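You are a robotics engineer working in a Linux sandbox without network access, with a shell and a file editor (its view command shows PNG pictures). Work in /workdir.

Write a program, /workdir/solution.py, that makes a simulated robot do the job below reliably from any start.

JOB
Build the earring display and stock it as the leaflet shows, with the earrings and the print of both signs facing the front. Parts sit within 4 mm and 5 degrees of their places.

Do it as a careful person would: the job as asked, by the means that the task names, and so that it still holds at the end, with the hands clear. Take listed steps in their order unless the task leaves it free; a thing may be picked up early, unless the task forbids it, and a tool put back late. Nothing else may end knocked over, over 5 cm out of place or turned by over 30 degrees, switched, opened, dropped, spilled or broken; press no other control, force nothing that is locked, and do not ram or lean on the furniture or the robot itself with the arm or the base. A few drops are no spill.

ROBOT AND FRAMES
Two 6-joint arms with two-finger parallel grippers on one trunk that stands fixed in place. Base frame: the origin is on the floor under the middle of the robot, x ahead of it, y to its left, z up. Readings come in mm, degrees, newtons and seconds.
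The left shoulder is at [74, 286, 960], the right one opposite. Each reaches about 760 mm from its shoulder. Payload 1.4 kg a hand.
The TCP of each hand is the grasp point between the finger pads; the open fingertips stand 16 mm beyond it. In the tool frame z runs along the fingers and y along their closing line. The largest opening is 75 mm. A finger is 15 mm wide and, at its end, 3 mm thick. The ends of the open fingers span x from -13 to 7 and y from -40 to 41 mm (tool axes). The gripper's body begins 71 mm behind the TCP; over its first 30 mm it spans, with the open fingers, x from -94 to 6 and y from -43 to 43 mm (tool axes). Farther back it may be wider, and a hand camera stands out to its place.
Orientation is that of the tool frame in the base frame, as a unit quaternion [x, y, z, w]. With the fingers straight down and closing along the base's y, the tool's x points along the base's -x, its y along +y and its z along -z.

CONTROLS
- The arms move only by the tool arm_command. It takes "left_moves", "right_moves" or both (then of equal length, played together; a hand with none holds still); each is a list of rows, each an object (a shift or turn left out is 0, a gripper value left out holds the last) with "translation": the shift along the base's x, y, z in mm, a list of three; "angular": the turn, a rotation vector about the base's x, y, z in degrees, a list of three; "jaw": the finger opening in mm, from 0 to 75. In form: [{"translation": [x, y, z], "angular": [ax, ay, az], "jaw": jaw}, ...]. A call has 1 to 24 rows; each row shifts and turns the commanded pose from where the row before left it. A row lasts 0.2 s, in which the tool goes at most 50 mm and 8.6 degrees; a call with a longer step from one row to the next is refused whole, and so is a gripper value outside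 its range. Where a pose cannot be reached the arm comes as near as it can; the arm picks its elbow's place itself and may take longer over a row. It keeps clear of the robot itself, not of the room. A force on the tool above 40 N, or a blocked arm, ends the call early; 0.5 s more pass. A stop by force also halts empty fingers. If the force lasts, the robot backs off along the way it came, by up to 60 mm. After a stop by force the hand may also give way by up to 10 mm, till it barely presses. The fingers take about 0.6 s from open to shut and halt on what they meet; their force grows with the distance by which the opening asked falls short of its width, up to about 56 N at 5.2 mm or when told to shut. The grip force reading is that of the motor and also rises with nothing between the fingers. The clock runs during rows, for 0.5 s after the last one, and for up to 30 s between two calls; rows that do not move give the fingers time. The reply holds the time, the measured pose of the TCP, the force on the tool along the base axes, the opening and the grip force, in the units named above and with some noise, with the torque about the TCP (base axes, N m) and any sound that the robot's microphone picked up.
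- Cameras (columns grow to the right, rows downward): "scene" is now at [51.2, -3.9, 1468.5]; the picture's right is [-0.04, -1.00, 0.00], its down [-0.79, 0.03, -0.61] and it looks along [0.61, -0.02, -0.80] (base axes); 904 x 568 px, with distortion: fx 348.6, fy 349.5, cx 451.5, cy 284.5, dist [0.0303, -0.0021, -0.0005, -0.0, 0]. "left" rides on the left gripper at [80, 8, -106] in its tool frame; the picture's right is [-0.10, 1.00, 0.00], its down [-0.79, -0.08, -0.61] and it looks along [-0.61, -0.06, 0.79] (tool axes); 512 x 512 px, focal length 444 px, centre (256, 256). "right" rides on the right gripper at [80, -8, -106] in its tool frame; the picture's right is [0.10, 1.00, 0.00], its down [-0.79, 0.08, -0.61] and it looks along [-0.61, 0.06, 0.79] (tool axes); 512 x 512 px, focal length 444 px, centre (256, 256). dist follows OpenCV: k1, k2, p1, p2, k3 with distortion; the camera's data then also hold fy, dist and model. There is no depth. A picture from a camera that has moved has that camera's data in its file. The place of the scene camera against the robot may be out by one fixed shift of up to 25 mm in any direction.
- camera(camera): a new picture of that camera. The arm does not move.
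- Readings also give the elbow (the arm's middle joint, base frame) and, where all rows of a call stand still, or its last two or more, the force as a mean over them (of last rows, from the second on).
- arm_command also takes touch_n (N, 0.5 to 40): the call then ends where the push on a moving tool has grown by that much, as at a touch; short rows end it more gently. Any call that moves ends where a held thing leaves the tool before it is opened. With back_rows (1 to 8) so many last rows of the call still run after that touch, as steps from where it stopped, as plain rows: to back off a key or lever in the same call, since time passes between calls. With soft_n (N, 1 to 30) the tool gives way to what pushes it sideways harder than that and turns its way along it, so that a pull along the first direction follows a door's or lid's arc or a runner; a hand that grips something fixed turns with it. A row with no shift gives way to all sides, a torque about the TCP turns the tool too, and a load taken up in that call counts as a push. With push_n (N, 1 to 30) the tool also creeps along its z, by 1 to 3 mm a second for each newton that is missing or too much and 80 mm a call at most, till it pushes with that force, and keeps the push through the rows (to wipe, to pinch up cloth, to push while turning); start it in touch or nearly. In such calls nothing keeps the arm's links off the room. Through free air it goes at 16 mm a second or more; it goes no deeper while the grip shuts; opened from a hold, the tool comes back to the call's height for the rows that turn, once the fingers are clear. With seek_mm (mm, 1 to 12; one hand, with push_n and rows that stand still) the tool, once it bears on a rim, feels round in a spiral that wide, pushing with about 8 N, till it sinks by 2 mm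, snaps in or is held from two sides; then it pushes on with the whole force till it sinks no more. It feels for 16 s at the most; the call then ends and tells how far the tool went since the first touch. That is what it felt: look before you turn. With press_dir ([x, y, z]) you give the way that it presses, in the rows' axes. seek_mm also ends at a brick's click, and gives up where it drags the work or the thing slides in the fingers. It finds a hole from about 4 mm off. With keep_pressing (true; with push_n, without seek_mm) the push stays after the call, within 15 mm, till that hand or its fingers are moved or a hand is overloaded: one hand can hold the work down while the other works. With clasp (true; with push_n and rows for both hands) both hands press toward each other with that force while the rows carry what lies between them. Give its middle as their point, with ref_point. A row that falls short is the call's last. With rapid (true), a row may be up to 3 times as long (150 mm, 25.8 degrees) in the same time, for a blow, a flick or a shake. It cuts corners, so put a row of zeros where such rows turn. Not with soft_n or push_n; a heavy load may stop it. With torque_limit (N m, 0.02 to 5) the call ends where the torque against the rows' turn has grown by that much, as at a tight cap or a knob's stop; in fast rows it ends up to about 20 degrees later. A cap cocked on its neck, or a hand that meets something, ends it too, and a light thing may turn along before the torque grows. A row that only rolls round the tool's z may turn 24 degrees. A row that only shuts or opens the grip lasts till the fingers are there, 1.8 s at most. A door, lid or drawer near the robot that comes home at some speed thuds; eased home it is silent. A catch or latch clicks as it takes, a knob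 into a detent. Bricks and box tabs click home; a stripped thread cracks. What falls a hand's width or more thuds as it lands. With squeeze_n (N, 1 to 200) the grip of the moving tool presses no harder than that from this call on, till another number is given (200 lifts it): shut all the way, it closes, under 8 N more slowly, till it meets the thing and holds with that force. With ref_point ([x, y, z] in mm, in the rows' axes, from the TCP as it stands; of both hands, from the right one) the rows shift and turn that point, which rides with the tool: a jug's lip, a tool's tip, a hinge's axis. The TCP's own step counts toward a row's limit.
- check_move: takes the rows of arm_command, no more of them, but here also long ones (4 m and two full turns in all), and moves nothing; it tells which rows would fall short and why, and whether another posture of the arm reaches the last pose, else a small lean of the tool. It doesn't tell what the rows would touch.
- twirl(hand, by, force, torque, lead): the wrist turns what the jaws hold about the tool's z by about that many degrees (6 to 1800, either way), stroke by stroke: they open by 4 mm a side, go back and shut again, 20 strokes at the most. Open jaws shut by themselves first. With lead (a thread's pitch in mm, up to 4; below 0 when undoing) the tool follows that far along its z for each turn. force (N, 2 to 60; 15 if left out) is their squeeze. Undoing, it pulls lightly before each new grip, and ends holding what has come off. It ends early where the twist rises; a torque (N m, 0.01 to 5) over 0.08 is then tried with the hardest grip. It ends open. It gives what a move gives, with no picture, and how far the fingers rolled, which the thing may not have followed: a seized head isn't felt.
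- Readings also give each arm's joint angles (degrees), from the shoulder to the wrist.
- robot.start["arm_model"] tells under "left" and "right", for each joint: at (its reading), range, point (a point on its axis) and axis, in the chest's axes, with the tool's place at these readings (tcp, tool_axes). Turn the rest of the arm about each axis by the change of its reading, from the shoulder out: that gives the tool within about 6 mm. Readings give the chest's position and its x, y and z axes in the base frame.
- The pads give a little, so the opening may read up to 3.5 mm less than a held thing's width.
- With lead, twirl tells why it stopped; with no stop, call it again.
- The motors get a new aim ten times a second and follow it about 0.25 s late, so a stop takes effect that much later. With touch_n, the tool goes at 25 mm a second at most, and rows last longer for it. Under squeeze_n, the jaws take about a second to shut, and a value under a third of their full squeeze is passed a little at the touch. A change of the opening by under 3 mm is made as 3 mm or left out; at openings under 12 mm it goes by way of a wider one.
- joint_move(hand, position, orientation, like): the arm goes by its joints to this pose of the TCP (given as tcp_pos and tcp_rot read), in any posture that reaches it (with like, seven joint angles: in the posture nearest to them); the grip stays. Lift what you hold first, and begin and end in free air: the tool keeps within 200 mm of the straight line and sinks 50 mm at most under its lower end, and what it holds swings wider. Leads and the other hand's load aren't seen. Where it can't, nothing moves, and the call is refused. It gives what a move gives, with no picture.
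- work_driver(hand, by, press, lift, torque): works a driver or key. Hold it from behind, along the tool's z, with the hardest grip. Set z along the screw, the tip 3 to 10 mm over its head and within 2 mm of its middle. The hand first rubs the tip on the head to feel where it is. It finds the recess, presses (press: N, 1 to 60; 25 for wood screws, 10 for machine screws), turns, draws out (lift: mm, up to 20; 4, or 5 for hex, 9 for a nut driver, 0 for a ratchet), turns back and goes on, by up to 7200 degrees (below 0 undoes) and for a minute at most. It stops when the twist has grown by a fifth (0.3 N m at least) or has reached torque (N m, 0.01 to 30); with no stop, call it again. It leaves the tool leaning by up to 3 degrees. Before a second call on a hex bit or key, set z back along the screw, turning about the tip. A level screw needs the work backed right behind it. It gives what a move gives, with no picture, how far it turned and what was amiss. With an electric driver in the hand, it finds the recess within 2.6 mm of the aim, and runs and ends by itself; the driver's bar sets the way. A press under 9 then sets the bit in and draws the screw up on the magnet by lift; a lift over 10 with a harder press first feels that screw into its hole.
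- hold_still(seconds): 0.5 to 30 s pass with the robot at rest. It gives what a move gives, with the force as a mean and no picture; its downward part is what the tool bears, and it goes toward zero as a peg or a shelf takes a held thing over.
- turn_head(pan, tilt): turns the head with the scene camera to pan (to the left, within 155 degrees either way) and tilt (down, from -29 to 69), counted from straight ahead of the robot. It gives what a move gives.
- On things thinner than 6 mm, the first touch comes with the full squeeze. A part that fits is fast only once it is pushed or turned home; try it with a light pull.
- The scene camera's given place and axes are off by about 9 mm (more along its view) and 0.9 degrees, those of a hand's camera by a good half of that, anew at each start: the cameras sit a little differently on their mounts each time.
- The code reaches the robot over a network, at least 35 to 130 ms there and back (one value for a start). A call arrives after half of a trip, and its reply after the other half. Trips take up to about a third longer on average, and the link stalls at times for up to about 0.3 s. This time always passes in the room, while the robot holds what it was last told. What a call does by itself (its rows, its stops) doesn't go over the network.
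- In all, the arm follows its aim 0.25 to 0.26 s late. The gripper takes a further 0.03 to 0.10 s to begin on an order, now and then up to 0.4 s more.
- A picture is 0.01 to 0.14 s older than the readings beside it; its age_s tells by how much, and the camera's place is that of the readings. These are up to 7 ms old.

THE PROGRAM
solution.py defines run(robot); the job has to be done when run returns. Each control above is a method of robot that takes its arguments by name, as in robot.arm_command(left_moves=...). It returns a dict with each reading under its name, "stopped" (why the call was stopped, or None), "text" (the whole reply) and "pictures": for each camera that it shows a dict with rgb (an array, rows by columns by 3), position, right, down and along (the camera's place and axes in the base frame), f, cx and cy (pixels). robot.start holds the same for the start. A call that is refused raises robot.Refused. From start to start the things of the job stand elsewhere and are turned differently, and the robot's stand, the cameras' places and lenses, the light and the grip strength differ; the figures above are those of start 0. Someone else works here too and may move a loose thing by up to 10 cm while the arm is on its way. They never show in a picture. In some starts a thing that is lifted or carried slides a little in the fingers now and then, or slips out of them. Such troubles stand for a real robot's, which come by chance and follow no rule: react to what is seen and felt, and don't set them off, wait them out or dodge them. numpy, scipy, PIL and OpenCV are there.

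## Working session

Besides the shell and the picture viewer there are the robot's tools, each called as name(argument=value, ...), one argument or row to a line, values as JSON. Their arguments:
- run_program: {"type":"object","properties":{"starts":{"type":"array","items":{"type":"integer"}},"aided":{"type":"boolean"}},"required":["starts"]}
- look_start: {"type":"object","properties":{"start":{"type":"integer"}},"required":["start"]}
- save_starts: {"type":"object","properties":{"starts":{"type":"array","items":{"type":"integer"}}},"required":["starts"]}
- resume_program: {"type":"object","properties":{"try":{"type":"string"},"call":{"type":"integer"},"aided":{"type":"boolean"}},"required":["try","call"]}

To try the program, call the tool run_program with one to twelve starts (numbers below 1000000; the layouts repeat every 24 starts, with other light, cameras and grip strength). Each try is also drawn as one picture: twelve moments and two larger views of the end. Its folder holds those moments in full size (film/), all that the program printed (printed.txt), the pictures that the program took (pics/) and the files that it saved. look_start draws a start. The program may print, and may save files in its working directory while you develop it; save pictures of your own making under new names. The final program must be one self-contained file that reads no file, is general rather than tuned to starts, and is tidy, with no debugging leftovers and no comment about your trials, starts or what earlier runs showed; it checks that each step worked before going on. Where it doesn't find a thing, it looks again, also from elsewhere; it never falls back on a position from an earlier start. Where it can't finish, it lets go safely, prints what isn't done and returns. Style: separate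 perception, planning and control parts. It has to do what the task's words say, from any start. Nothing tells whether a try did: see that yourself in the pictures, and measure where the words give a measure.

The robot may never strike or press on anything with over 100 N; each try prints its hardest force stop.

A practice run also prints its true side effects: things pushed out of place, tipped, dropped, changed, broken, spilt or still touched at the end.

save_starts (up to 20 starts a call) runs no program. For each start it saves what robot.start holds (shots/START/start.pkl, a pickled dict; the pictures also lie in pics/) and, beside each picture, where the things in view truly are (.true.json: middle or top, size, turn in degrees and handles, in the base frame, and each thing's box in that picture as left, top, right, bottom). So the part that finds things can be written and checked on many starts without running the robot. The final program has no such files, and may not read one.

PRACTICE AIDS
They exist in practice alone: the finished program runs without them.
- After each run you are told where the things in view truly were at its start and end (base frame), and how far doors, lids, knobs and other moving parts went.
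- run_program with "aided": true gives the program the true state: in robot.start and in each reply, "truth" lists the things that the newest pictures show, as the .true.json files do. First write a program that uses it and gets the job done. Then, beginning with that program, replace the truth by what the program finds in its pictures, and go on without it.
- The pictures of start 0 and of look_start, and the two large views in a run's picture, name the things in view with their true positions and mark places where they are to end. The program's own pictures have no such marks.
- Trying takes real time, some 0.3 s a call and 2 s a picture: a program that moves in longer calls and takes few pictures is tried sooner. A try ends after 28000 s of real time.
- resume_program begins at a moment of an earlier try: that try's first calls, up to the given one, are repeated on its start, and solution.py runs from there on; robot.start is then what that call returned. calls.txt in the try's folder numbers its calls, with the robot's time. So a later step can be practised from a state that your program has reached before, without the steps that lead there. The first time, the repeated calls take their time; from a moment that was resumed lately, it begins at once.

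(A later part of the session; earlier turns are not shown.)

```bash
cd /workdir/dev; cat src/d_vision* src/e_survey*
```

```text
# ======================================================================================
# Perception: fitting the models' edges to a picture
# ======================================================================================

class View:
    """What a camera takes in from where it is believed to be; the picture may be still to come."""

    def __init__(self, belief, camera, rgb=None, focal=FOCAL, centre=(255.5, 255.5), size=(PIXELS, PIXELS)):
        self.camera, self.frame = camera, f'{camera} camera'
        self.focal, self.centre, self.size = focal, np.array(centre), np.array(size)
        self.image = None if rgb is None else cv2.GaussianBlur(rgb.astype(np.float32), (0, 0), .6)
        self.mask = self.robot_mask(belief)

    def project(self, points):
        return points[..., :2] / np.maximum(points[..., 2:], 4) * self.focal + self.centre

    def robot_mask(self, belief):
        """Where the robot's own arms are in the way."""
        mask = np.zeros(self.size[::-1], np.uint8)
        for hand in HANDS:
            to_camera = belief.relative(hand, self.frame)
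            doubt = belief.spread(hand, self.frame)[:3].max()
            for hull in hand_hulls(belief.opening[hand]):
                points = carry(to_camera, hull)
                if points[:, 2].min() > 0 or hand == self.camera:
                    outline = cv2.convexHull(self.project(points).astype(np.int32))
                    margin = 4 + min(25, 1.5 * doubt * self.focal / max(points[:, 2].mean(), 60))
                    cv2.fillConvexPoly(mask, outline, 1)
                    cv2.polylines(mask, [outline], True, 1, int(2 * margin))
            if hand != self.camera:
                links, radii = arm_balls(hand, belief.true_joints(hand))
                centres = np.vstack([carry(to_camera, HAND_BALLS[:, :3]), carry(inverse(belief.world(self.frame)), links)])
                for centre, radius in zip(centres, np.r_[HAND_BALLS[:, 3], radii] + min(doubt, 15)):
                    if centre[2] > radius:
                        cv2.circle(mask, self.project(centre).astype(int), int(radius * self.focal / centre[2]), 1, -1)
        return mask > 0

    def shows(self, points):
        pixels = self.project(points)
        inside = (points[:, 2] > 20) & (pixels > 4).all(1) & (pixels < self.size - 5).all(1)
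        inside[inside] = ~self.mask[tuple(pixels[inside, ::-1].astype(int).T)]
        return inside


class Dots:
    """Dots on model edges as some views should show them, and how each moves across its edge with the state."""

    def __init__(self, pieces):
        """A piece: view, owner, pose in the camera, its sensitivity, points, tangents, ways to the bright side, edges."""
        columns = []
        for number, (view, owner, T, sensitivity, points, tangents, bright, edges) in enumerate(pieces):
            seen = carry(T, points)
            pixels = view.project(seen)
            along = view.project(carry(T, points + .1 * tangents)) - pixels
            normal = along[:, ::-1] * (-1, 1) / length(along)[:, None]
            polarity = np.sign(((view.project(carry(T, points + .1 * bright)) - pixels) * normal).sum(1))
            scale = view.focal / seen[:, 2:]
            by_shift = np.c_[normal, -(normal * seen[:, :2]).sum(1) / seen[:, 2]] * scale @ T[:3, :3]
            by_state = np.c_[by_shift, np.cross(points, by_shift) * RAD] @ sensitivity
            columns.append((np.full(len(points), view.camera), np.full(len(points), owner), pixels, normal, polarity,
                            by_state, scale[:, 0], edges + 1000 * number))
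        self.views = list(dict.fromkeys(piece[0] for piece in pieces))
        self.camera, self.owner, self.pixels, self.normal, self.polarity, self.by_state, scale, edges = \
            (np.concatenate(column) for column in zip(*columns))
        _, self.edge, counts = np.unique(edges, return_inverse=True, return_counts=True)
        self.fellows = counts[self.edge]
        self.vote = np.minimum(1, np.sqrt(4 / self.fellows))
        self.weight = 1 / (.35 ** 2 + (.1 * scale) ** 2) / np.maximum(1, self.fellows / 3)

    def peaks(self, reach):
        shown = [(view, self.camera == view.camera) for view in self.views]
        found = [edge_peaks(view.image, self.pixels[own], self.normal[own], self.polarity[own], reach)
                 for view, own in shown if own.any()]
        return [np.concatenate(column) for column in zip(*found)]


def dots_of_things(belief, views, names):
    pieces = []
    for view in views:
        to_things = {name: belief.relative(view.frame, name) for name in belief.things()}
        for name in names:
            shape, T = shape_of(name), inverse(to_things[name])
            to_eye = to_things[name][:3, 3] - shape.points
            to_eye /= length(to_eye)[:, None]
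            facing, other_facing = (to_eye * shape.face).sum(1), (to_eye * shape.other_face).sum(1)
            crease = (facing > 0) & (other_facing > 0)
            on_top = shape.face[:, 2] > .5
            chosen = np.flatnonzero((np.maximum(facing, other_facing) > .03) & (on_top | ~crease)
                                    & (np.abs((to_eye * shape.tangent).sum(1)) < .97)
                                    & view.shows(carry(T, shape.points)))
            for other, to_other in to_things.items():
                lifted = shape.points[chosen] + .2 * (shape.face[chosen] + shape.other_face[chosen])
                hidden = shape_of(other).hides(to_other[:3, 3], carry(to_other @ T, lifted))
                chosen = chosen[~hidden]
            shaded = (facing > 0) & on_top & (crease | shape.rim)
            pieces.append((view, name, T, belief.sensitivity(name, view.frame), shape.points[chosen],
                           shape.tangent[chosen], -(shape.other_face * shaded[:, None])[chosen], shape.edge[chosen]))
    return Dots(pieces)


FINGER_OUTLINE = np.array([[6.8, 25.2, -55.4], [6.6, 7.5, -12.6], [6.5, 2.65, 15], [5.6, .2, 15],
                           [-5.4, -.2, 13.7], [-32.4, .9, -16]])


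def dots_of_fingers(belief, view):
    """The outline of the camera's own dark fingers against the table."""
    hand, pieces = view.camera, []
    edges = np.repeat(np.arange(5), (14, 10, 2, 3, 14))
    along = np.concatenate([np.linspace(0, 1, count + 2)[1:-1] for count in np.bincount(edges)])
    T = belief.relative(hand, view.frame)
    for outline, way in zip(finger_pair(FINGER_OUTLINE, belief.opening[hand]), (1, -1)):
        tangents = np.diff(outline, axis=0)[edges]
        points = outline[edges] + along[:, None] * tangents
        tangents /= length(tangents)[:, None]
        outward = way * np.cross(points - inverse(T)[:3, 3], tangents)
        chosen = (np.abs(view.project(carry(T, points)) - view.centre) < view.size / 2 - 5).all(1)
        pieces.append((view, hand, T, belief.sensitivity(hand, view.frame), points[chosen], tangents[chosen],
                       (outward / length(outward)[:, None])[chosen], edges[chosen]))
    return Dots(pieces)


def edge_peaks(image, pixels, normal, polarity, reach):
    """The strongest picture edges along each dot's normal: offsets in pixels and strengths from 0 to 1."""
    steps = np.arange(-reach - 1, reach + 1.01, .5)
    line = pixels[:, None] + normal[:, None] * steps[:, None]
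    aside = (normal[:, ::-1] * (-1, 1))[:, None]
    profile = np.mean([cv2.remap(image, (line + k * aside).astype(np.float32), None, cv2.INTER_LINEAR,
                                 borderMode=cv2.BORDER_REPLICATE) for k in (-2, -.7, .7, 2)], axis=0)
    rise, colour = profile[:, 2:] - profile[:, :-2], profile[:, 1:-1]
    light, light_rise = colour.mean(2), rise.mean(2)
    hue_rise = rise - colour * (light_rise / (light + 1))[..., None]
    slope = np.sqrt(light_rise ** 2 + 2 * (hue_rise ** 2).sum(2))
    before, here, after = slope[:, :-2], slope[:, 1:-1], slope[:, 2:]
    peak = (here >= after) & (here > before) & (light_rise[:, 1:-1] * polarity[:, None] >= 0)
    clearness = (here / (light[:, 1:-1] + 40)) ** 2
    strength = peak * clearness / (clearness + .045 ** 2)
    offset = steps[2:-2] + peak * .25 * (after - before) / np.maximum(2 * here - after - before, 1e-6)
    # The camera's tone curve draws an edge toward its dark side.
    contrast = np.pad((light[:, 4:] - light[:, :-4]) / (light[:, 4:] + light[:, :-4] + 20), ((0, 0), (1, 1)), 'edge')
    offset += .31 * contrast + .12 * np.tanh(10 * contrast)
    best = np.argsort(-strength, axis=1)[:, :3 + reach // 8]
    return np.take_along_axis(offset, best, 1), np.take_along_axis(strength, best, 1)


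def search_change(moves, spots, offset, strength, beam=120):
    """The change of state that puts most dots on picture edges.

    A beam search: one dot after another is paired with each picture edge near it, or with none.
    Each pairing narrows the guess, and guesses are ranked by how well all dots could still fit.
    """
    some = np.argsort(RANDOM.exponential(size=len(moves)) / spots.vote)[:220]
    moves, offset, strength = moves[some], offset[some].astype(np.float32), strength[some].astype(np.float32)
    sizes, ways = np.linalg.eigh(moves.T @ moves / len(moves))
    ways = ways.T[-np.clip((sizes > .15 ** 2).sum(), 1, 16):]
    moves = (moves @ ways.T).astype(np.float32)
    pairs = (moves[:, :, None] * moves[:, None]).reshape(len(moves), -1)
    mean, cov = np.zeros((1, len(ways)), np.float32), np.eye(len(ways), dtype=np.float32)[None]
    # A dot is a good one to pair if its neighbours on the same edge see picture edges at the same offsets.
    alike = np.exp(-.5 * (offset[:, None, :, None] - offset[None, :, None]) ** 2 / 2) * strength[None, :, None]
    fellows = spots.edge[some][:, None] == spots.edge[some]
    backing = strength * (alike.max(3) * fellows[..., None]).sum(1) / (1 + fellows.sum(1))[:, None]
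    fresh = np.ones(len(moves))
    for _ in range(2 * len(ways) + 4):
        variance = cov.reshape(len(cov), -1) @ pairs.T
        appeal = np.sqrt(variance[:20].mean(0)) * backing.max(1) * fresh
        k = appeal.argmax()
        if variance[:20, k].mean() < .5:
            break
        fresh[fellows[k]] *= .5
        fresh[k] = 0
        spread = variance[:, k] + .5
        gain = cov @ moves[k] / spread[:, None]
        miss = offset[k] - (mean @ moves[k])[:, None]
        guess, peak = np.nonzero((miss ** 2 < 12 * spread[:, None]) & (strength[k] > .15) & (spread[:, None] > 1.2))
        narrowed = cov - gain[:, :, None] * gain[:, None] * spread[:, None, None]
        mean = np.concatenate([mean, mean[guess] + gain[guess] * miss[guess, peak][:, None]])
        cov = np.concatenate([cov, narrowed[guess]])
        variance = (cov.reshape(len(cov), -1) @ pairs.T).clip(0)[..., None] + 1
        fit = strength * np.exp(-.5 * (offset - (mean @ moves.T)[..., None]) ** 2 / variance) / variance ** .25
        merit = fit.max(2).mean(1) - .002 * (mean ** 2).sum(1)
        best = np.argsort(-merit)[:beam]
        mean, cov = mean[best], cov[best]
    return mean[0] @ ways


class Fit:
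    """The belief corrected by pictures, and for each thing how many of its dots lie on picture edges."""

    def __init__(self, belief, dots_in):
        self.belief, self.found, self.expected, self.surprise = belief, {}, {}, 0
        root = belief.cov_root()
        state, trial = np.zeros(root.shape[1]), belief
        for narrowing in (1, .15, 0):
            spots = dots_in(trial)
            if len(spots.owner) < 6:
                return
            moves = spots.by_state @ root
            doubt = narrowing * np.percentile(length(moves), 80)
            offset, strength = spots.peaks(int(np.clip(3 + 3 * doubt, 4, 120)))
            step = narrowing * search_change(narrowing * moves, spots, offset, strength) if doubt > .8 else 0 * state
            for blur in (1.5, 1, .7, .7):
                miss = offset - (moves @ step)[:, None]
                trust = strength * np.exp(-.5 * (miss / blur) ** 2)
                miss, trust = miss[np.arange(len(miss)), trust.argmax(1)], trust.max(1)
                # An edge that shows only here and there is more likely chance.
                weight = spots.weight * trust * np.minimum(1, 2 * np.bincount(spots.edge, trust)[spots.edge] / spots.fellows)
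                information = moves.T * weight @ moves + np.eye(len(state))
                step = step + np.linalg.solve(information, moves.T @ (weight * miss) - state - step)
            state = state + step
            trial = belief.changed(root @ state)
        trial.cov = root @ np.linalg.solve(information, root.T)
        self.belief, self.spots, self.trust, self.surprise = trial, spots, trust, length(state)
        for name in set(spots.owner):
            votes = spots.vote * (spots.owner == name)
            self.found[name], self.expected[name] = votes @ trust, votes.sum()

    def share(self, name=None):
        """The part of the expected dots that was found, of one thing or of all."""
        names = [name] if name else self.found
        return sum(self.found.get(n, 0) for n in names) / (2 + sum(self.expected.get(n, 0) for n in names))

    def merit(self):
        shares = [self.share(name) for name in self.found if self.expected[name] > 12]
        return (2 * self.share() + min(shares, default=self.share())) / 3


def loosened(belief, names, freedom):
    """The belief with more doubt about some poses, each in the ways that it can move."""
    trial = belief.copy()
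    for name in names:
        if name in HANDS:
            trial.loosen(name, freedom * TOOL_SPREAD)
        elif belief.parent[name] in HANDS:
            trial.allow_slip(name, 1.5 * freedom)
        elif belief.parent[name] == 'table':
            trial.loosen(name, freedom * lying(1.5, .6))
        else:
            trial.loosen(name, 2 * freedom * np.array(SHIFTINESS[kind_of(name)]))
    return trial


def best_fit(belief, views, names, loose=(), plausible=lambda belief: True):
    """Fits the named things.  If they match poorly, the loose poses get more freedom: all at once, then one by one."""
    def fitted(trial, names):
        fit = Fit(trial, lambda guess: dots_of_things(guess, views, names))
        if not plausible(fit.belief):
            fit.found.clear()
        return fit

    best = fitted(belief, names)
    for freedom in (1, 2.5, 0, 2.5):
        if best.merit() < .64:
            fit = fitted(loosened(belief, loose, freedom), names)
            best = fit if fit.merit() > best.merit() + .03 else best
    for name in loose:
        if best.share() > .35 and best.expected.get(name, 0) > 12 and best.share(name) < .66:
            alone = fitted(loosened(best.belief, [name], 4), [name])
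            if alone.share() > best.share(name) + .06:
                best = max(best, fitted(loosened(alone.belief, loose, .3), names), key=Fit.merit)
    return best


def upright(belief, card, lean=0):
    """A card's pose in its shelf; it may lean to the front by an angle."""
    depth = SLOT_DEPTH['card']
    place = shift(np.sign(belief.local[card][0, 3]) * CARD_X, 0, SHAPES['shelf'].size[2] - depth)
    return place @ turn_about(depth / 2 * Z, X, lean)


def card_lean(belief, views, card):
    """How far a card leans to the front in its slot, which the belief takes in.  None if the pictures do not tell."""
    results, spread = [], [.7, .3, .3, .7, .2, .5]
    for lean in np.linspace(-CARD_LEAN, CARD_LEAN, 7):
        trial = belief.copy()
        trial.put(card, belief.parent[card], upright(belief, card, lean), spread)
        fit = Fit(trial, lambda guess: dots_of_things(guess, views, [card]))
        results.append((fit.share() - .01 * fit.surprise ** 2, gap(upright(belief, card), fit.belief.local[card])[3]))
    share, lean = max(results)
    if share < max([.35] + [rival for rival, other in results if abs(other - lean) > 3.2]) + .1:
        return None
    belief.put(card, belief.parent[card], upright(belief, card, lean), spread)
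    return lean - LEAN_BIAS
# ======================================================================================
# Perception: surveying the table with the scene camera
# ======================================================================================

GRAIN = 2.
MAP_CORNER, MAP_SHAPE = np.array([900., 700.]), (350, 700)
LOOSE_THINGS = ['card rest', 'side rest', 'base', *SHELVES]
IN_REST = {'side': [.3, .6, .1, .1, .6, .2], 'other': [.6, .3, .1, 1.5, .1, .4]}


def map_places(cells):
    return MAP_CORNER - GRAIN * cells


def map_cells(points):
    return (MAP_CORNER - points[..., :2]) / GRAIN


def loose_shelves(belief):
    return [name for name in SHELVES if belief.parent[name] == 'table']


def stencil(kind):
    """A filter that answers to a thing seen from above: to its dark slots, or to a rest's dark outline."""
    shape = SHAPES[kind]
    steps = GRAIN * np.arange(-(length(shape.size) // (2 * GRAIN) + 8), length(shape.size) // (2 * GRAIN) + 9)

    def box(x, y, width, depth, grown=0):
        across, along = (np.clip((size / 2 + grown - np.abs(steps + middle)) / GRAIN + .5, 0, 1)
                         for middle, size in ((x, width), (y, depth)))
        return np.outer(across, along)

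    whole = (0, 0, *shape.size[:2])
    if kind in SLOTS:
        dark = sum(box(*slot) / np.sqrt(box(*slot).sum()) for slot in SLOTS[kind])
        light = box(*whole, -3) - sum(box(*slot, 4) for slot in SLOTS[kind]).clip(0, 1)
        return (dark / dark.sum() - 1.5 * light / light.sum()).astype(np.float32)
    dark, light = box(*whole) - box(*whole, -10), box(*whole, 12) - box(*whole)
    return (dark / dark.sum() - light / light.sum()).astype(np.float32)


class Survey:
    """One picture of the scene camera, and a map of the table made from it."""

    def __init__(self, belief, picture):
        self.belief = belief
        head = pose(picture['position'], np.c_[picture['right'], picture['down'], picture['along']])
        head[:3, :3] = Rotation.from_matrix(head[:3, :3]).as_matrix()
        belief.loosen('scene camera', SCENE_SPREAD * min(.3, .05 + length(gap(belief.local['head'], head)[3:]) / 60))
        belief.local['head'] = head
        focal, centre, rgb = picture['f'], (picture['cx'], picture['cy']), np.ascontiguousarray(picture['rgb'])
        lens, plain = (np.array([[focal, 0, centre[0]], [0, fy, centre[1]], [0, 0, 1]]) for fy in (picture.get('fy', focal), focal))
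        rgb = cv2.undistort(rgb, lens, np.array(picture.get('dist', np.zeros(5)), float), None, plain)
        self.view = View(belief, 'scene', rgb, focal, centre, rgb.shape[1::-1])

    def colours_at(self, points):
        pixels = self.view.project(carry(inverse(self.belief.world(self.view.frame)), points))
        return cv2.remap(self.view.image, pixels.astype(np.float32), None, cv2.INTER_LINEAR, borderMode=cv2.BORDER_REPLICATE)

    def from_above(self, height):
        """The logarithm of each colour, mapped for a plane at a height over the table."""
        places = map_places(np.moveaxis(np.indices(MAP_SHAPE), 0, -1))
        return np.log(15 + self.colours_at(np.dstack([places, np.full(MAP_SHAPE, self.belief.world('table')[2, 3] + height)])))

    def proposals(self, kind, count=8):
        """The spots that look most like a kind of thing."""
        light = self.from_above(SHAPES[kind].size[2] * (1 if kind in SLOTS else .5))[..., 1]
        if kind in SLOTS:
            feature = cv2.morphologyEx(light, cv2.MORPH_BLACKHAT, np.ones((7, 7), np.uint8)).clip(0, .35)
        else:
            feature = (np.percentile(light, 75) - light).clip(.35, .9).astype(np.float32)
        pattern = cv2.GaussianBlur(stencil(kind), (0, 0), .8)
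        yaws = np.arange(0, 360 if kind == 'base' else 180, 2.5)
        middle = (len(pattern) - 1) / 2
        turned = (cv2.warpAffine(pattern, cv2.getRotationMatrix2D((middle, middle), yaw, 1), pattern.shape) for yaw in yaws)
        scores = np.array([cv2.filter2D(feature, -1, kernel, borderType=cv2.BORDER_REPLICATE) for kernel in turned])
        best, spots = scores.max(0), []
        for _ in range(count):
            cell = np.array(np.unravel_index(best.argmax(), MAP_SHAPE))
            spots.append(np.r_[map_places(cell), yaws[scores[:, cell[0], cell[1]].argmax()]])
            cv2.circle(best, cell[::-1].tolist(), 12, -9., -1)
        return spots

    def fit(self, belief, name):
        names = belief.family(name)
        return Fit(belief, lambda guess: dots_of_things(guess, [self.view], names))

    def in_place(self, name):
        """Whether a thing still is about where it was last seen."""
        trial = self.belief.copy()
        trial.loosen(name, lying(2, .7))
        return self.fit(trial, name).share() > .45

    def search(self, name, others):
        """Looks for a thing all over the table, where none of the others is."""
        belief, kind, trials = self.belief, kind_of(name), []
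        spots = [spot for spot in self.proposals(kind, 12)
                 if all(apart(name, spot, other, belief.spot(other)) > -8 for other in others)]
        for spot, spin in itertools.product(spots[:2], {'shelf': [0], 'card rest': [0, 90, 180, 270]}.get(kind, [0, 180])):
            trial = belief.copy()
            trial.sighted(name, spot + (0, 0, spin), self.view.frame)
            trial.loosen(name, lying(6, 3) * (kind not in SLOTS))
            for part, rest, place in SUPPLY:
                if rest == name and part not in trial.parent:
                    trial.put(part, rest, place, IN_REST.get(kind_of(part), IN_REST['other']))
            trials.append(trial)
        if name in belief.parent and belief.riders(name):
            trials.append(belief.copy())
            trials[-1].loosen(name, lying(45, 4))
        best = max((self.fit(trial, name) for trial in trials), key=Fit.share, default=None)
        self.note(name, best, spots)
        if best is None or best.share() < .42:
            return False
        belief.adopt(best.belief)
        belief.loosen(name, lying(2, .7))
        return True

    def note(self, *args):
        pass

    def locate(self):
        """Brings the places of all that lies on the table up to date, and tells what was not found."""
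        lying_about = [name for name in LOOSE_THINGS if self.belief.parent.get(name, 'table') == 'table']
        found = [name for name in lying_about if name in self.belief.parent and self.in_place(name)]
        for name in lying_about:
            if name not in found and self.search(name, found):
                found.append(name)
        return [name for name in lying_about if name not in found]

    def card_colours(self):
        """The two greenest cards are teal, the two reddest pink."""
        face = grid(np.arange(-22, 23, 4), (-1,), np.arange(24, 57, 4))
        colours = self.colours_at(np.array([carry(self.belief.world(card), face) for card in CARDS]))
        redness = np.median(np.log((colours[..., 0] + 15) / (colours[..., 1] + 15)), axis=1)
        return {CARDS[k]: colour for k, colour in zip(redness.argsort(), ('teal', 'teal', 'white', 'white', 'pink', 'pink'))}

    def bench(self):
        belief, logs = self.belief, self.from_above(0)
        points = np.vstack([carry(belief.world(name), grid(*shape_of(name).bounds.T)) for name in belief.things()])
        (front, right, _), (back, left, _) = points.min(0), points.max(0)
        (first_row, first), (_, last) = map_cells(np.array([[front + 15, left], [front, right]])).clip(0, None).astype(int)
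        # The light drops most at the lower rim of the table's front edge.
        light = np.median(logs.mean(2)[first_row:, first:last], axis=1)
        edge = map_places(first_row + 3 + (light[:-6] - light[6:]).argmax())[0] + 12
        smooth = cv2.GaussianBlur(logs, (0, 0), 1)
        busy = np.hypot(*np.gradient(smooth, axis=(0, 1))).max(2) > .045
        for name in loose_shelves(belief):
            outline = map_cells(carry(belief.world(name), shape_of(name).footprint() * (1.15, 2.1, 1)))
            busy &= cv2.fillConvexPoly(np.ones(MAP_SHAPE, np.uint8), outline[:, ::-1].astype(np.int32), 0) > 0
        (far_row, beside), (near_row, _) = map_cells(np.array([[back - 30, left + 25], [edge + 15, 0]])).clip(0, None).astype(int)
        left += 25 + GRAIN * np.argmax(np.r_[busy[far_row:near_row, beside::-1].sum(0) > 3, True])
        return Bench(min(edge, front), back, left, right, belief.world('table')[2, 3], busy)


class Bench:
    """The patch of table that the job's things take up.  All that lies beyond it is to be left alone."""

    def __init__(self, front, back, left, right, top, busy):
        self.front, self.left, self.right = front, left, right
        self.free = GRAIN * cv2.distanceTransform((~busy).astype(np.uint8), cv2.DIST_L2, 3)
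        self.fence = Shape([((back + 25, -2000, 0), (2000, 2000, 2000)), ((290, -2000, 0), (2000, right - 105, 1300)),
                            ((330, self.left, 0), (2000, 2000, top + 90))], [])

    def beyond_front(self, points):
        return self.front - points[..., 0]

    def room(self, points):
        """How far points are from the end of the bare table."""
        rows, columns = np.moveaxis(map_cells(points).astype(int).clip(0, np.subtract(MAP_SHAPE, 1)), -1, 0)
        return np.min([self.free[rows, columns] - 2, -self.beyond_front(points),
                       self.left - points[..., 1], points[..., 1] - self.right], axis=0)
```

```bash
cd /workdir/dev; cat src/f_planning* src/f_seats*
```

```text
# ======================================================================================
# Planning: clearance, routes, viewpoints and grips
# ======================================================================================

FAR = 45.
JAW_PLAY = 16.
STAND_OFF, LIFT = 32., 30.
ROBOT_BODY = Shape([((-300, -470, 0), (163, 470, 852)), ((-100, -60, 0), (90, 60, 1600))], [])


class Space:
    """Everything that one arm, and what it holds, could run into."""

    def __init__(self, belief, hand, fence, ignore=(), alone=False):
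        self.belief, self.hand = belief, hand
        held = belief.riders(hand)
        self.load = np.vstack([np.zeros((0, 3))] + [carry(belief.relative(name, hand), shape_of(name).points[::3])
                                                    for name in held if name not in ignore])
        self.solids = [(shape_of(name), inverse(belief.world(name)))
                       for name in belief.things() if name not in held and name not in ignore]
        self.solids += [(fence, np.eye(4)), (ROBOT_BODY, np.eye(4))]
        self.top = belief.world('table')[2, 3]
        self.balls, self.radii = np.zeros((0, 3)), np.zeros(0)
        if not alone:
            self.avoid_other_arm(belief.true_joints(OTHER[hand]))

    def avoid_other_arm(self, q):
        other = OTHER[self.hand]
        balls, radii = arm_cloud(other, q, self.belief.opening[other])
        keep = (radii > 0) | (np.arange(len(radii)) % 7 == 0)
        self.balls, self.radii = np.vstack([self.balls, balls[keep]]), np.r_[self.radii, radii[keep] + 14]

    def cloud(self, postures, opening):
        points, radii = arm_cloud(self.hand, postures, opening)
        return (np.concatenate([carry(tool_pose(self.hand, postures), self.load), points], 1),
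                np.r_[np.zeros(len(self.load)), radii])

    def room_to_other_arm(self, postures, opening):
        points, radii = self.cloud(postures, opening)
        keep = (radii > 0) | (np.arange(len(radii)) % 5 == 0)
        apart = cdist(points[:, keep].reshape(-1, 3), self.balls) - self.radii
        return (apart.min(1, initial=FAR + 60).reshape(len(postures), -1) - radii[keep]).min(1)

    def room(self, points, radii):
        """The least distance to the table and the solids, up to FAR, for each of many clouds of balls."""
        every, every_radius = points.reshape(-1, 3), np.tile(radii, len(points))
        room = np.minimum(every[:, 2] - self.top - every_radius + 4 * (every_radius == 0), FAR)
        for shape, to_shape in self.solids:
            local = carry(to_shape, every)
            near = (np.abs(local - shape.middle) - shape.size / 2).max(1) - every_radius < room
            if shape is ROBOT_BODY:
                near &= np.tile(np.arange(len(radii)) < len(radii) - 4, len(points))
            room[near] = np.minimum(room[near], shape.distance(local[near]) - every_radius[near])
        return room.reshape(len(points), -1).min(1)

    def clearance(self, postures, opening):
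        room = self.room(*self.cloud(postures, opening))
        return np.minimum(room, self.room_to_other_arm(postures, opening)) if len(self.balls) else room

    def slack(self, postures):
        """By how many degrees the joints are from their limits, and the elbow from the robot's neck."""
        elbow = np.abs(arm_links(self.hand, postures)[2][..., :2])
        to_neck = length((elbow - ROBOT_BODY.high[1, :2]).clip(0)) - 55
        return np.minimum(joint_slack(self.belief.as_read(self.hand, postures)), to_neck / 4)

    def reach(self, tools):
        return self.slack(joints_for(self.hand, tools))


JOINT_COST = np.array([8, 8, 7, 4, 3, 2.])


def travel(q0, q1):
    """Roughly how far the hand goes between two postures."""
    return length((q1 - q0) * JOINT_COST)


def route(space, start, goal, opening):
    """Postures to go through, by straight moves of the joints, from start to goal."""
    ends = np.array([start, goal])
    end_room, end_places = space.clearance(ends, opening), tool_pose(space.hand, ends)[:, :3, 3]
    for margin in (28, 18, 10, 6):
        def free(a, b):
            postures = np.linspace(a, b, int(travel(a, b) / 14) + 2)
            away = cdist(tool_pose(space.hand, postures)[:, :3, 3], end_places)
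            needed = np.minimum(margin, (end_room - 2 + .25 * (away - 8).clip(0)).min(1))
            return all((space.clearance(postures[k::4], opening) > needed[k::4]).all() for k in range(min(4, len(postures))))

        path = [start, goal] if free(start, goal) else detour(space, start, goal, free)
        if path:
            k = 0
            while k < len(path) - 2:
                if free(path[k], path[k + 2]):
                    del path[k + 1]
                else:
                    k += 1
            return path[1:]
    raise Setback(f'no free way for the {space.hand} arm')


def detour(space, start, goal, free):
    """Grows a tree of free moves from each end, mostly upward and back, until the two meet."""
    trees = [[start]], [[goal]]
    for attempt in range(160):
        tree, other_tree = trees[attempt % 2], trees[1 - attempt % 2]
        branch = tree[0 if attempt < 16 else RANDOM.integers(len(tree))]
        lift = pose(RANDOM.normal((-25, 0, 55), 10 + min(attempt, 45)))
        q = joints_for(space.hand, lift @ tool_pose(space.hand, branch[-1]))
        q[3:] += RANDOM.normal(0, min(attempt / 2, 18), 3)
        q[2] = max(q[2], JOINT_LOW[2] + 6)
        if attempt > 16 and attempt % 6 < 2:
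            q = branch[-1] + RANDOM.uniform(0, .6, 6) ** 2 * (PARKED[space.hand] - branch[-1])
        if space.slack(q) < 1 or not free(branch[-1], q):
            continue
        tree.append(branch + [q])
        for other in sorted(other_tree, key=lambda path: travel(path[-1], q))[:2] + other_tree[-1:]:
            if free(q, other[-1]):
                path = tree[-1] + other[::-1]
                return path[::-1] if attempt % 2 else path
    return None


def viewpoints(space, target, opening, near=170, far=380):
    """Free postures from which the hand's camera has the target in the open part of its picture."""
    count = 12000
    heading, down = RANDOM.uniform(-130, 130, count), RANDOM.uniform(8, 80, count)
    angles = np.c_[heading, down + 90, RANDOM.normal(90, 22, count)]
    aside = np.c_[RANDOM.normal(8, 6, count), RANDOM.normal(0, 6, count)]
    sight = Rotation.from_euler('ZYZ', angles, degrees=True)
    cameras = np.tile(np.eye(4), (count, 1, 1))
    cameras[:, :3, :3] = (sight * Rotation.from_euler('XY', -aside, degrees=True)).as_matrix()
    cameras[:, :3, 3] = target - sight.apply(Z) * RANDOM.uniform(near, far, (count, 1))
    postures = joints_for(space.hand, cameras @ inverse(space.belief.local[f'{space.hand} camera']))
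    postures, free = postures[(space.slack(postures) > 5) & (np.abs(postures[:, 4]) < 70)], []
    for first in range(0, len(postures), 150):
        if len(free) < 60:
            free += list(postures[first:first + 150][space.clearance(postures[first:first + 150], opening) > 24])
    return free[:60]


def foresee(belief, hand, q, names):
    """The belief as sure as it would be after a picture from this posture, and how many dots that would show."""
    belief = belief.copy()
    belief.set_joints(hand, belief.as_read(hand, q))
    spots = dots_of_things(belief, [View(belief, hand)], names)
    information = spots.by_state.T * (.35 * spots.weight) @ spots.by_state
    belief.cov = np.linalg.solve(np.eye(len(information)) + belief.cov @ information, belief.cov)
    return belief, len(spots.weight)


def doubt_after(belief, hand, q, names, concern):
    belief, count = foresee(belief, hand, q, names)
    rows = concern(belief)
    return np.sqrt(np.trace(rows @ belief.cov @ rows.T)) * (1 + 40 / (10 + count))


def ranked_views(space, target, names, concern, **distances):
    """Postures for a look at the named things, the most telling first."""
    belief, hand = space.belief, space.hand
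    postures = viewpoints(space, target, belief.opening[hand], **distances)
    here = belief.true_joints(hand)
    return sorted(postures, key=lambda q: doubt_after(belief, hand, q, names, concern) * (1 + travel(here, q) / 5000))


def pinch(point, tilt, across, flip):
    """Tool pose that pinches a plate along 'across', leaning in its plane, with the lowest fingertip corner at point."""
    along = np.cross(across, Z)
    z = np.sin(tilt * RAD) * along - np.cos(tilt * RAD) * Z
    y = flip * across
    return pose(point - TIP * z + 6 * abs(np.sin(tilt * RAD)) * Z, np.c_[np.cross(y, z), y, z])


@functools.cache
def grips_for(kind):
    """Tool poses in the part's own axes, and their costs."""
    shape = SHAPES[kind]
    if kind == 'side':
        grips = [(pinch(np.array([0, y, z]), -tilt, X, -1), np.hypot(y - 28, z - 55) / 25 + abs(tilt - 40) / 25)
                 for tilt in (20, 30, 40, 50, 60, 70) for y, z in ((35, 75), (25, 55), (10, 52), (-5, 48), (-12, 36))]
    else:
        bite, offsets, reach = {'card': (14, (0, -8, 8), 8), 'price': (14, (0, -8, 8), 8),
                                'header': (20, (0, -20, 20, -40, 40, -60, 60), 25),
                                'shelf': (10, (0, -15, 15, -30, 30, -45, 45), 20)}[kind]
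        grips = [(pinch(np.array([x, 0, shape.size[2] - bite]), tilt, Y, flip), abs(x) / reach + abs(tilt) / 15)
                 for x in offsets for tilt in range(-56, 57, 8) for flip in (1, -1)]
    poses, costs = (np.array(column) for column in zip(*grips))
    points, radii = hand_cloud(np.array([poses, poses @ shift(z=-STAND_OFF)]), thickness_of(kind) + JAW_PLAY)
    room = (shape.distance(points.reshape(-1, 3)).reshape(points.shape[:-1]) - radii).min((0, 2))
    return poses[room > 3.5], (costs + 3 / room.clip(3.5))[room > 3.5]


def fetching(belief, name, grips):
    """The tool poses on the way of picking a thing up, each with the play of the jaws there."""
    tools = belief.world(name) @ grips
    return [(tools, JAW_PLAY), (tools @ shift(z=-STAND_OFF), JAW_PLAY), (shift(z=LIFT) @ tools, 0)]


def delivering(goals, grips):
    tools = goals[..., None, :, :] @ grips
    return [(some, 0) for some in tools[:-1]] + [(tools[-1], JAW_PLAY), (tools[-1] @ shift(z=-STAND_OFF), JAW_PLAY)]


def awkwardness(space, thickness, stages, costs):
    """Adds to the grips' costs how near they come to the joints' limits and to things; infinite if too near."""
    costs = costs.copy()
    postures = [joints_for(space.hand, tools) for tools, _ in stages]
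    for slack in map(space.slack, postures):
        costs += np.where(slack > 2, 2 / slack.clip(2), np.inf)
    for some, (_, play) in zip(postures, stages):
        able = np.isfinite(costs)
        if able.any():
            room = space.clearance(some[able], thickness + play)
            costs[able] += np.where(room > 3.5, 3 / room.clip(3.5), np.inf)
    return costs


def easiest(belief, fence, name, thickness, poses, stages, costs):
    """The cost, hand and tool pose that do best through all stages."""
    choices = []
    for hand in HANDS:
        total = awkwardness(Space(belief, hand, fence, ignore=[name], alone=True), thickness, stages, costs)
        choices.append((total.min(), hand, poses[total.argmin()]))
    return min(choices, key=lambda choice: choice[0])


def choose_grip(belief, fence, name, goals, toe=(0, 0, 0)):
    """The cost, hand and grip that suit best both where a thing is and at the goals; near its toe if possible."""
    poses, costs = grips_for(kind_of(name))
    return easiest(belief, fence, name, thickness_of(name), poses,
                   fetching(belief, name, poses) + delivering(np.array(goals), poses),
                   costs + length(poses[:, :2, 3] - toe[:2]) / 70)


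def choose_poke(belief, fence, card, way):
    """The cost, hand and pose of shut fingers, in the upright card's axes, for pushing its top back (1) or forward (-1).

    Under the header the hand has to lean to the front.
    """
    point = np.array([0, -14 * way, SHAPES['card'].size[2] - 8])
    cases = grid(range(-56, 57, 8), (1, -1), (0, 8, 16, 24))
    poses = np.array([turn_about(point, X, lean) @ pinch(point, tilt, Y, flip) for tilt, flip, lean in cases])
    here = belief.world(belief.parent[card]) @ upright(belief, card)
    stages = [(here @ tools, 0) for tools in (poses, poses @ shift(z=-STAND_OFF), turn_about(260 * Z, X, 3.5 * way) @ poses)]
    return easiest(belief, fence, card, 0, poses, stages, np.abs(cases[:, 0]) / 20 + np.abs(cases[:, 2] - 8 * way) / 12)
# ======================================================================================
# Planning: where each part belongs and how it goes in
# ======================================================================================

class Seat:
    """A part's place, given by where its two lower ends come to rest in what holds it.

    The seat's axes: x along the part, y across it, z up.  Nothing is chamfered, so the part goes in
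    aslant: the end called 'end' (-1 or 1 along x) comes first, with the other one higher by 'rise'.
    """

    def __init__(self, name, ends, depth, rise):
        self.name, self.kind, self.ends, self.depth, self.rise = name, kind_of(name), ends, depth, rise
        self.holders = list(dict.fromkeys(holder for holder, _ in ends))
        self.bridges = len(self.holders) == 2
        self.half = SIDE_X if self.bridges else SHAPES[self.kind].size[:2].max() / 2
        self.axes = turn(Z, 90 if self.kind == 'side' else 0)
        self.parent = 'base' if self.bridges else self.holders[0]
        self.roll = {'shelf': -4, 'header': 3}.get(self.kind, 0)
        self.feels = X + Y if self.kind == 'shelf' else Y
        self.hover, self.end = 7, 1

    def stages(self):
        """The header goes into the sides' notches first; then its own notches go over the sides."""
        if self.kind != 'header':
            return [self]
        halving = Seat(self.name, [(holder, point - HALVING_DEPTH * Z) for holder, point in self.ends], HALVING_DEPTH, 5)
        halving.feels, halving.hover, halving.roll, halving.end = X, 4, 0, self.end
        return [self, halving]

    def frame(self, belief):
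        a, b = (carry(belief.world(holder), np.array(point)) for holder, point in self.ends)
        x = (b - a) / length(b - a)
        y = np.cross(Z, x) / length(np.cross(Z, x))
        return pose((a + b) / 2, np.c_[x, y, np.cross(x, y)])

    def part(self, belief):
        """The part's pose in the seat's axes."""
        return inverse(self.frame(belief)) @ belief.world(self.name) @ self.axes

    def placed(self, belief, part=np.eye(4)):
        """The part's pose in the room, from its pose in the seat's axes."""
        return self.frame(belief) @ part @ self.axes.T

    def tip(self, end):
        return X * self.half * end

    def miss(self, belief, end):
        """How far one end of the part is from its place."""
        holder, point = self.ends[end > 0]
        way = carry(belief.world(self.name) @ self.axes, self.tip(end)) - carry(belief.world(holder), np.array(point))
        return way @ self.frame(belief)[:3, :3]

    def caught(self, belief, end):
        along, across, height = self.miss(belief, end)
        return abs(along) < 20 and abs(across) < 2.5 and -15 < height < self.depth - 2.5

    def holds(self, belief):
        return self.caught(belief, -1) and self.caught(belief, 1)

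    def possible(self, belief):
        """No end can lie deeper than its place, nor below the rim unless it is in line."""
        misses = [self.miss(belief, end) for end in (-1, 1)]
        return all(z > -2.5 and (z > self.depth - 4 or abs(y) < 3.5) for _, y, z in misses if self.kind != 'header')

    def home(self, belief, end):
        """Where one end of the part belongs, in the seat's axes; leaning holders shift it a little."""
        holder, point = self.ends[end > 0]
        return carry(inverse(self.frame(belief)) @ belief.world(holder), np.array(point)) - self.tip(end)

    def slanted(self, end, place, other_y, other_z, roll=0):
        """A pose in the seat's axes, given the shift of one end and the other end's y and z."""
        yaw, pitch = np.degrees(end * (place[1:] - np.array([other_y, other_z])) / 2 / self.half)
        return pose(place + self.tip(end)) @ turn(Z, yaw) @ turn(Y, -pitch) @ turn(X, roll) @ pose(-self.tip(end))

    def landing(self, end):
        """Where an end is set down: off its place to the side from which an edge of it catches."""
        return self.feels * (end, 1, 0) * {'shelf': 2.2, 'header': 1.5}[self.kind] if self.bridges else -X * end * 7.

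    def approach(self, height):
        place = self.landing(self.end) + Z * (self.depth + height)
        return self.slanted(self.end, place, place[1], place[2] + self.rise, self.roll)

    def goals(self, belief):
        return np.array([self.placed(belief, self.approach(25)), self.placed(belief, self.approach(-4)),
                         self.stages()[-1].placed(belief)])

    def best_grip(self, belief, fence):
        """The cost, hand and grip for putting the part in; also settles which end goes in first."""
        choices = []
        for self.end in (-1, 1):
            toe = carry(self.axes, self.tip(self.end))
            choices.append((*choose_grip(belief, fence, self.name, self.goals(belief), toe), self.end))
        *choice, self.end = min(choices, key=lambda choice: choice[0])
        return choice

    def sensitivity(self, belief):
        """How the two ends' misses change with the state."""
        return np.vstack([(transfer(self.axes @ pose(self.tip(end))) @ belief.sensitivity(self.name, holder))[:3]
                          for end, (holder, _) in zip((-1, 1), self.ends)])

    def concern(self, belief):
        return self.sensitivity(belief) * np.c_[[1 if self.bridges else .6, 1, .7] * 2]

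    def bind(self, belief):
        """Takes in that both ends of the part lie in their places, up to their play."""
        belief.take_in(self.sensitivity(belief), -np.r_[self.miss(belief, -1), self.miss(belief, 1)], (.7, 1, .4) * 2)


def slot_seat(name, holder, x, y, rise):
    kind = kind_of(name)
    along = (Y if kind == 'side' else X) * SHAPES[kind].size[:2].max() / 2
    middle = np.array([x, y, shape_of(holder).size[2] - SLOT_DEPTH[kind]])
    return Seat(name, [(holder, middle - along), (holder, middle + along)], SLOT_DEPTH[kind], rise)


def shelf_seat(name, level):
    return Seat(name, [(side, (0, TENON_Y[level], STEP_TOP[level])) for side in SIDES], TENON_HEIGHT, 20)


def seats_in_order(belief, colours):
    """The leaflet's steps.  The farthest shelf gets the easiest seat, and the cards go in from the top row down."""
    shelves = sorted(SHELVES, key=lambda name: -belief.spot(name)[0])
    seats = [slot_seat(SIDES[way > 0], 'base', way * SIDE_X, SIDE_Y, 18) for way in (1, -1)]
    seats += [shelf_seat(name, level) for level, name in enumerate(shelves)]
    cards = list(CARDS)
    for level, way in itertools.product((2, 1, 0), (1, -1)):
        cards.remove(card := next(name for name in cards if colours[name] == STOCK[level][way > 0]))
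        seats.append(slot_seat(card, shelves[level], way * CARD_X, 0, 11))
    notches = [(side, (0, NOTCH_Y, NOTCH_FLOOR)) for side in SIDES]
    return seats + [slot_seat('price', 'base', 0, PRICE_Y, 12), Seat('header', notches, POST_TOP - NOTCH_FLOOR, 14)]
```

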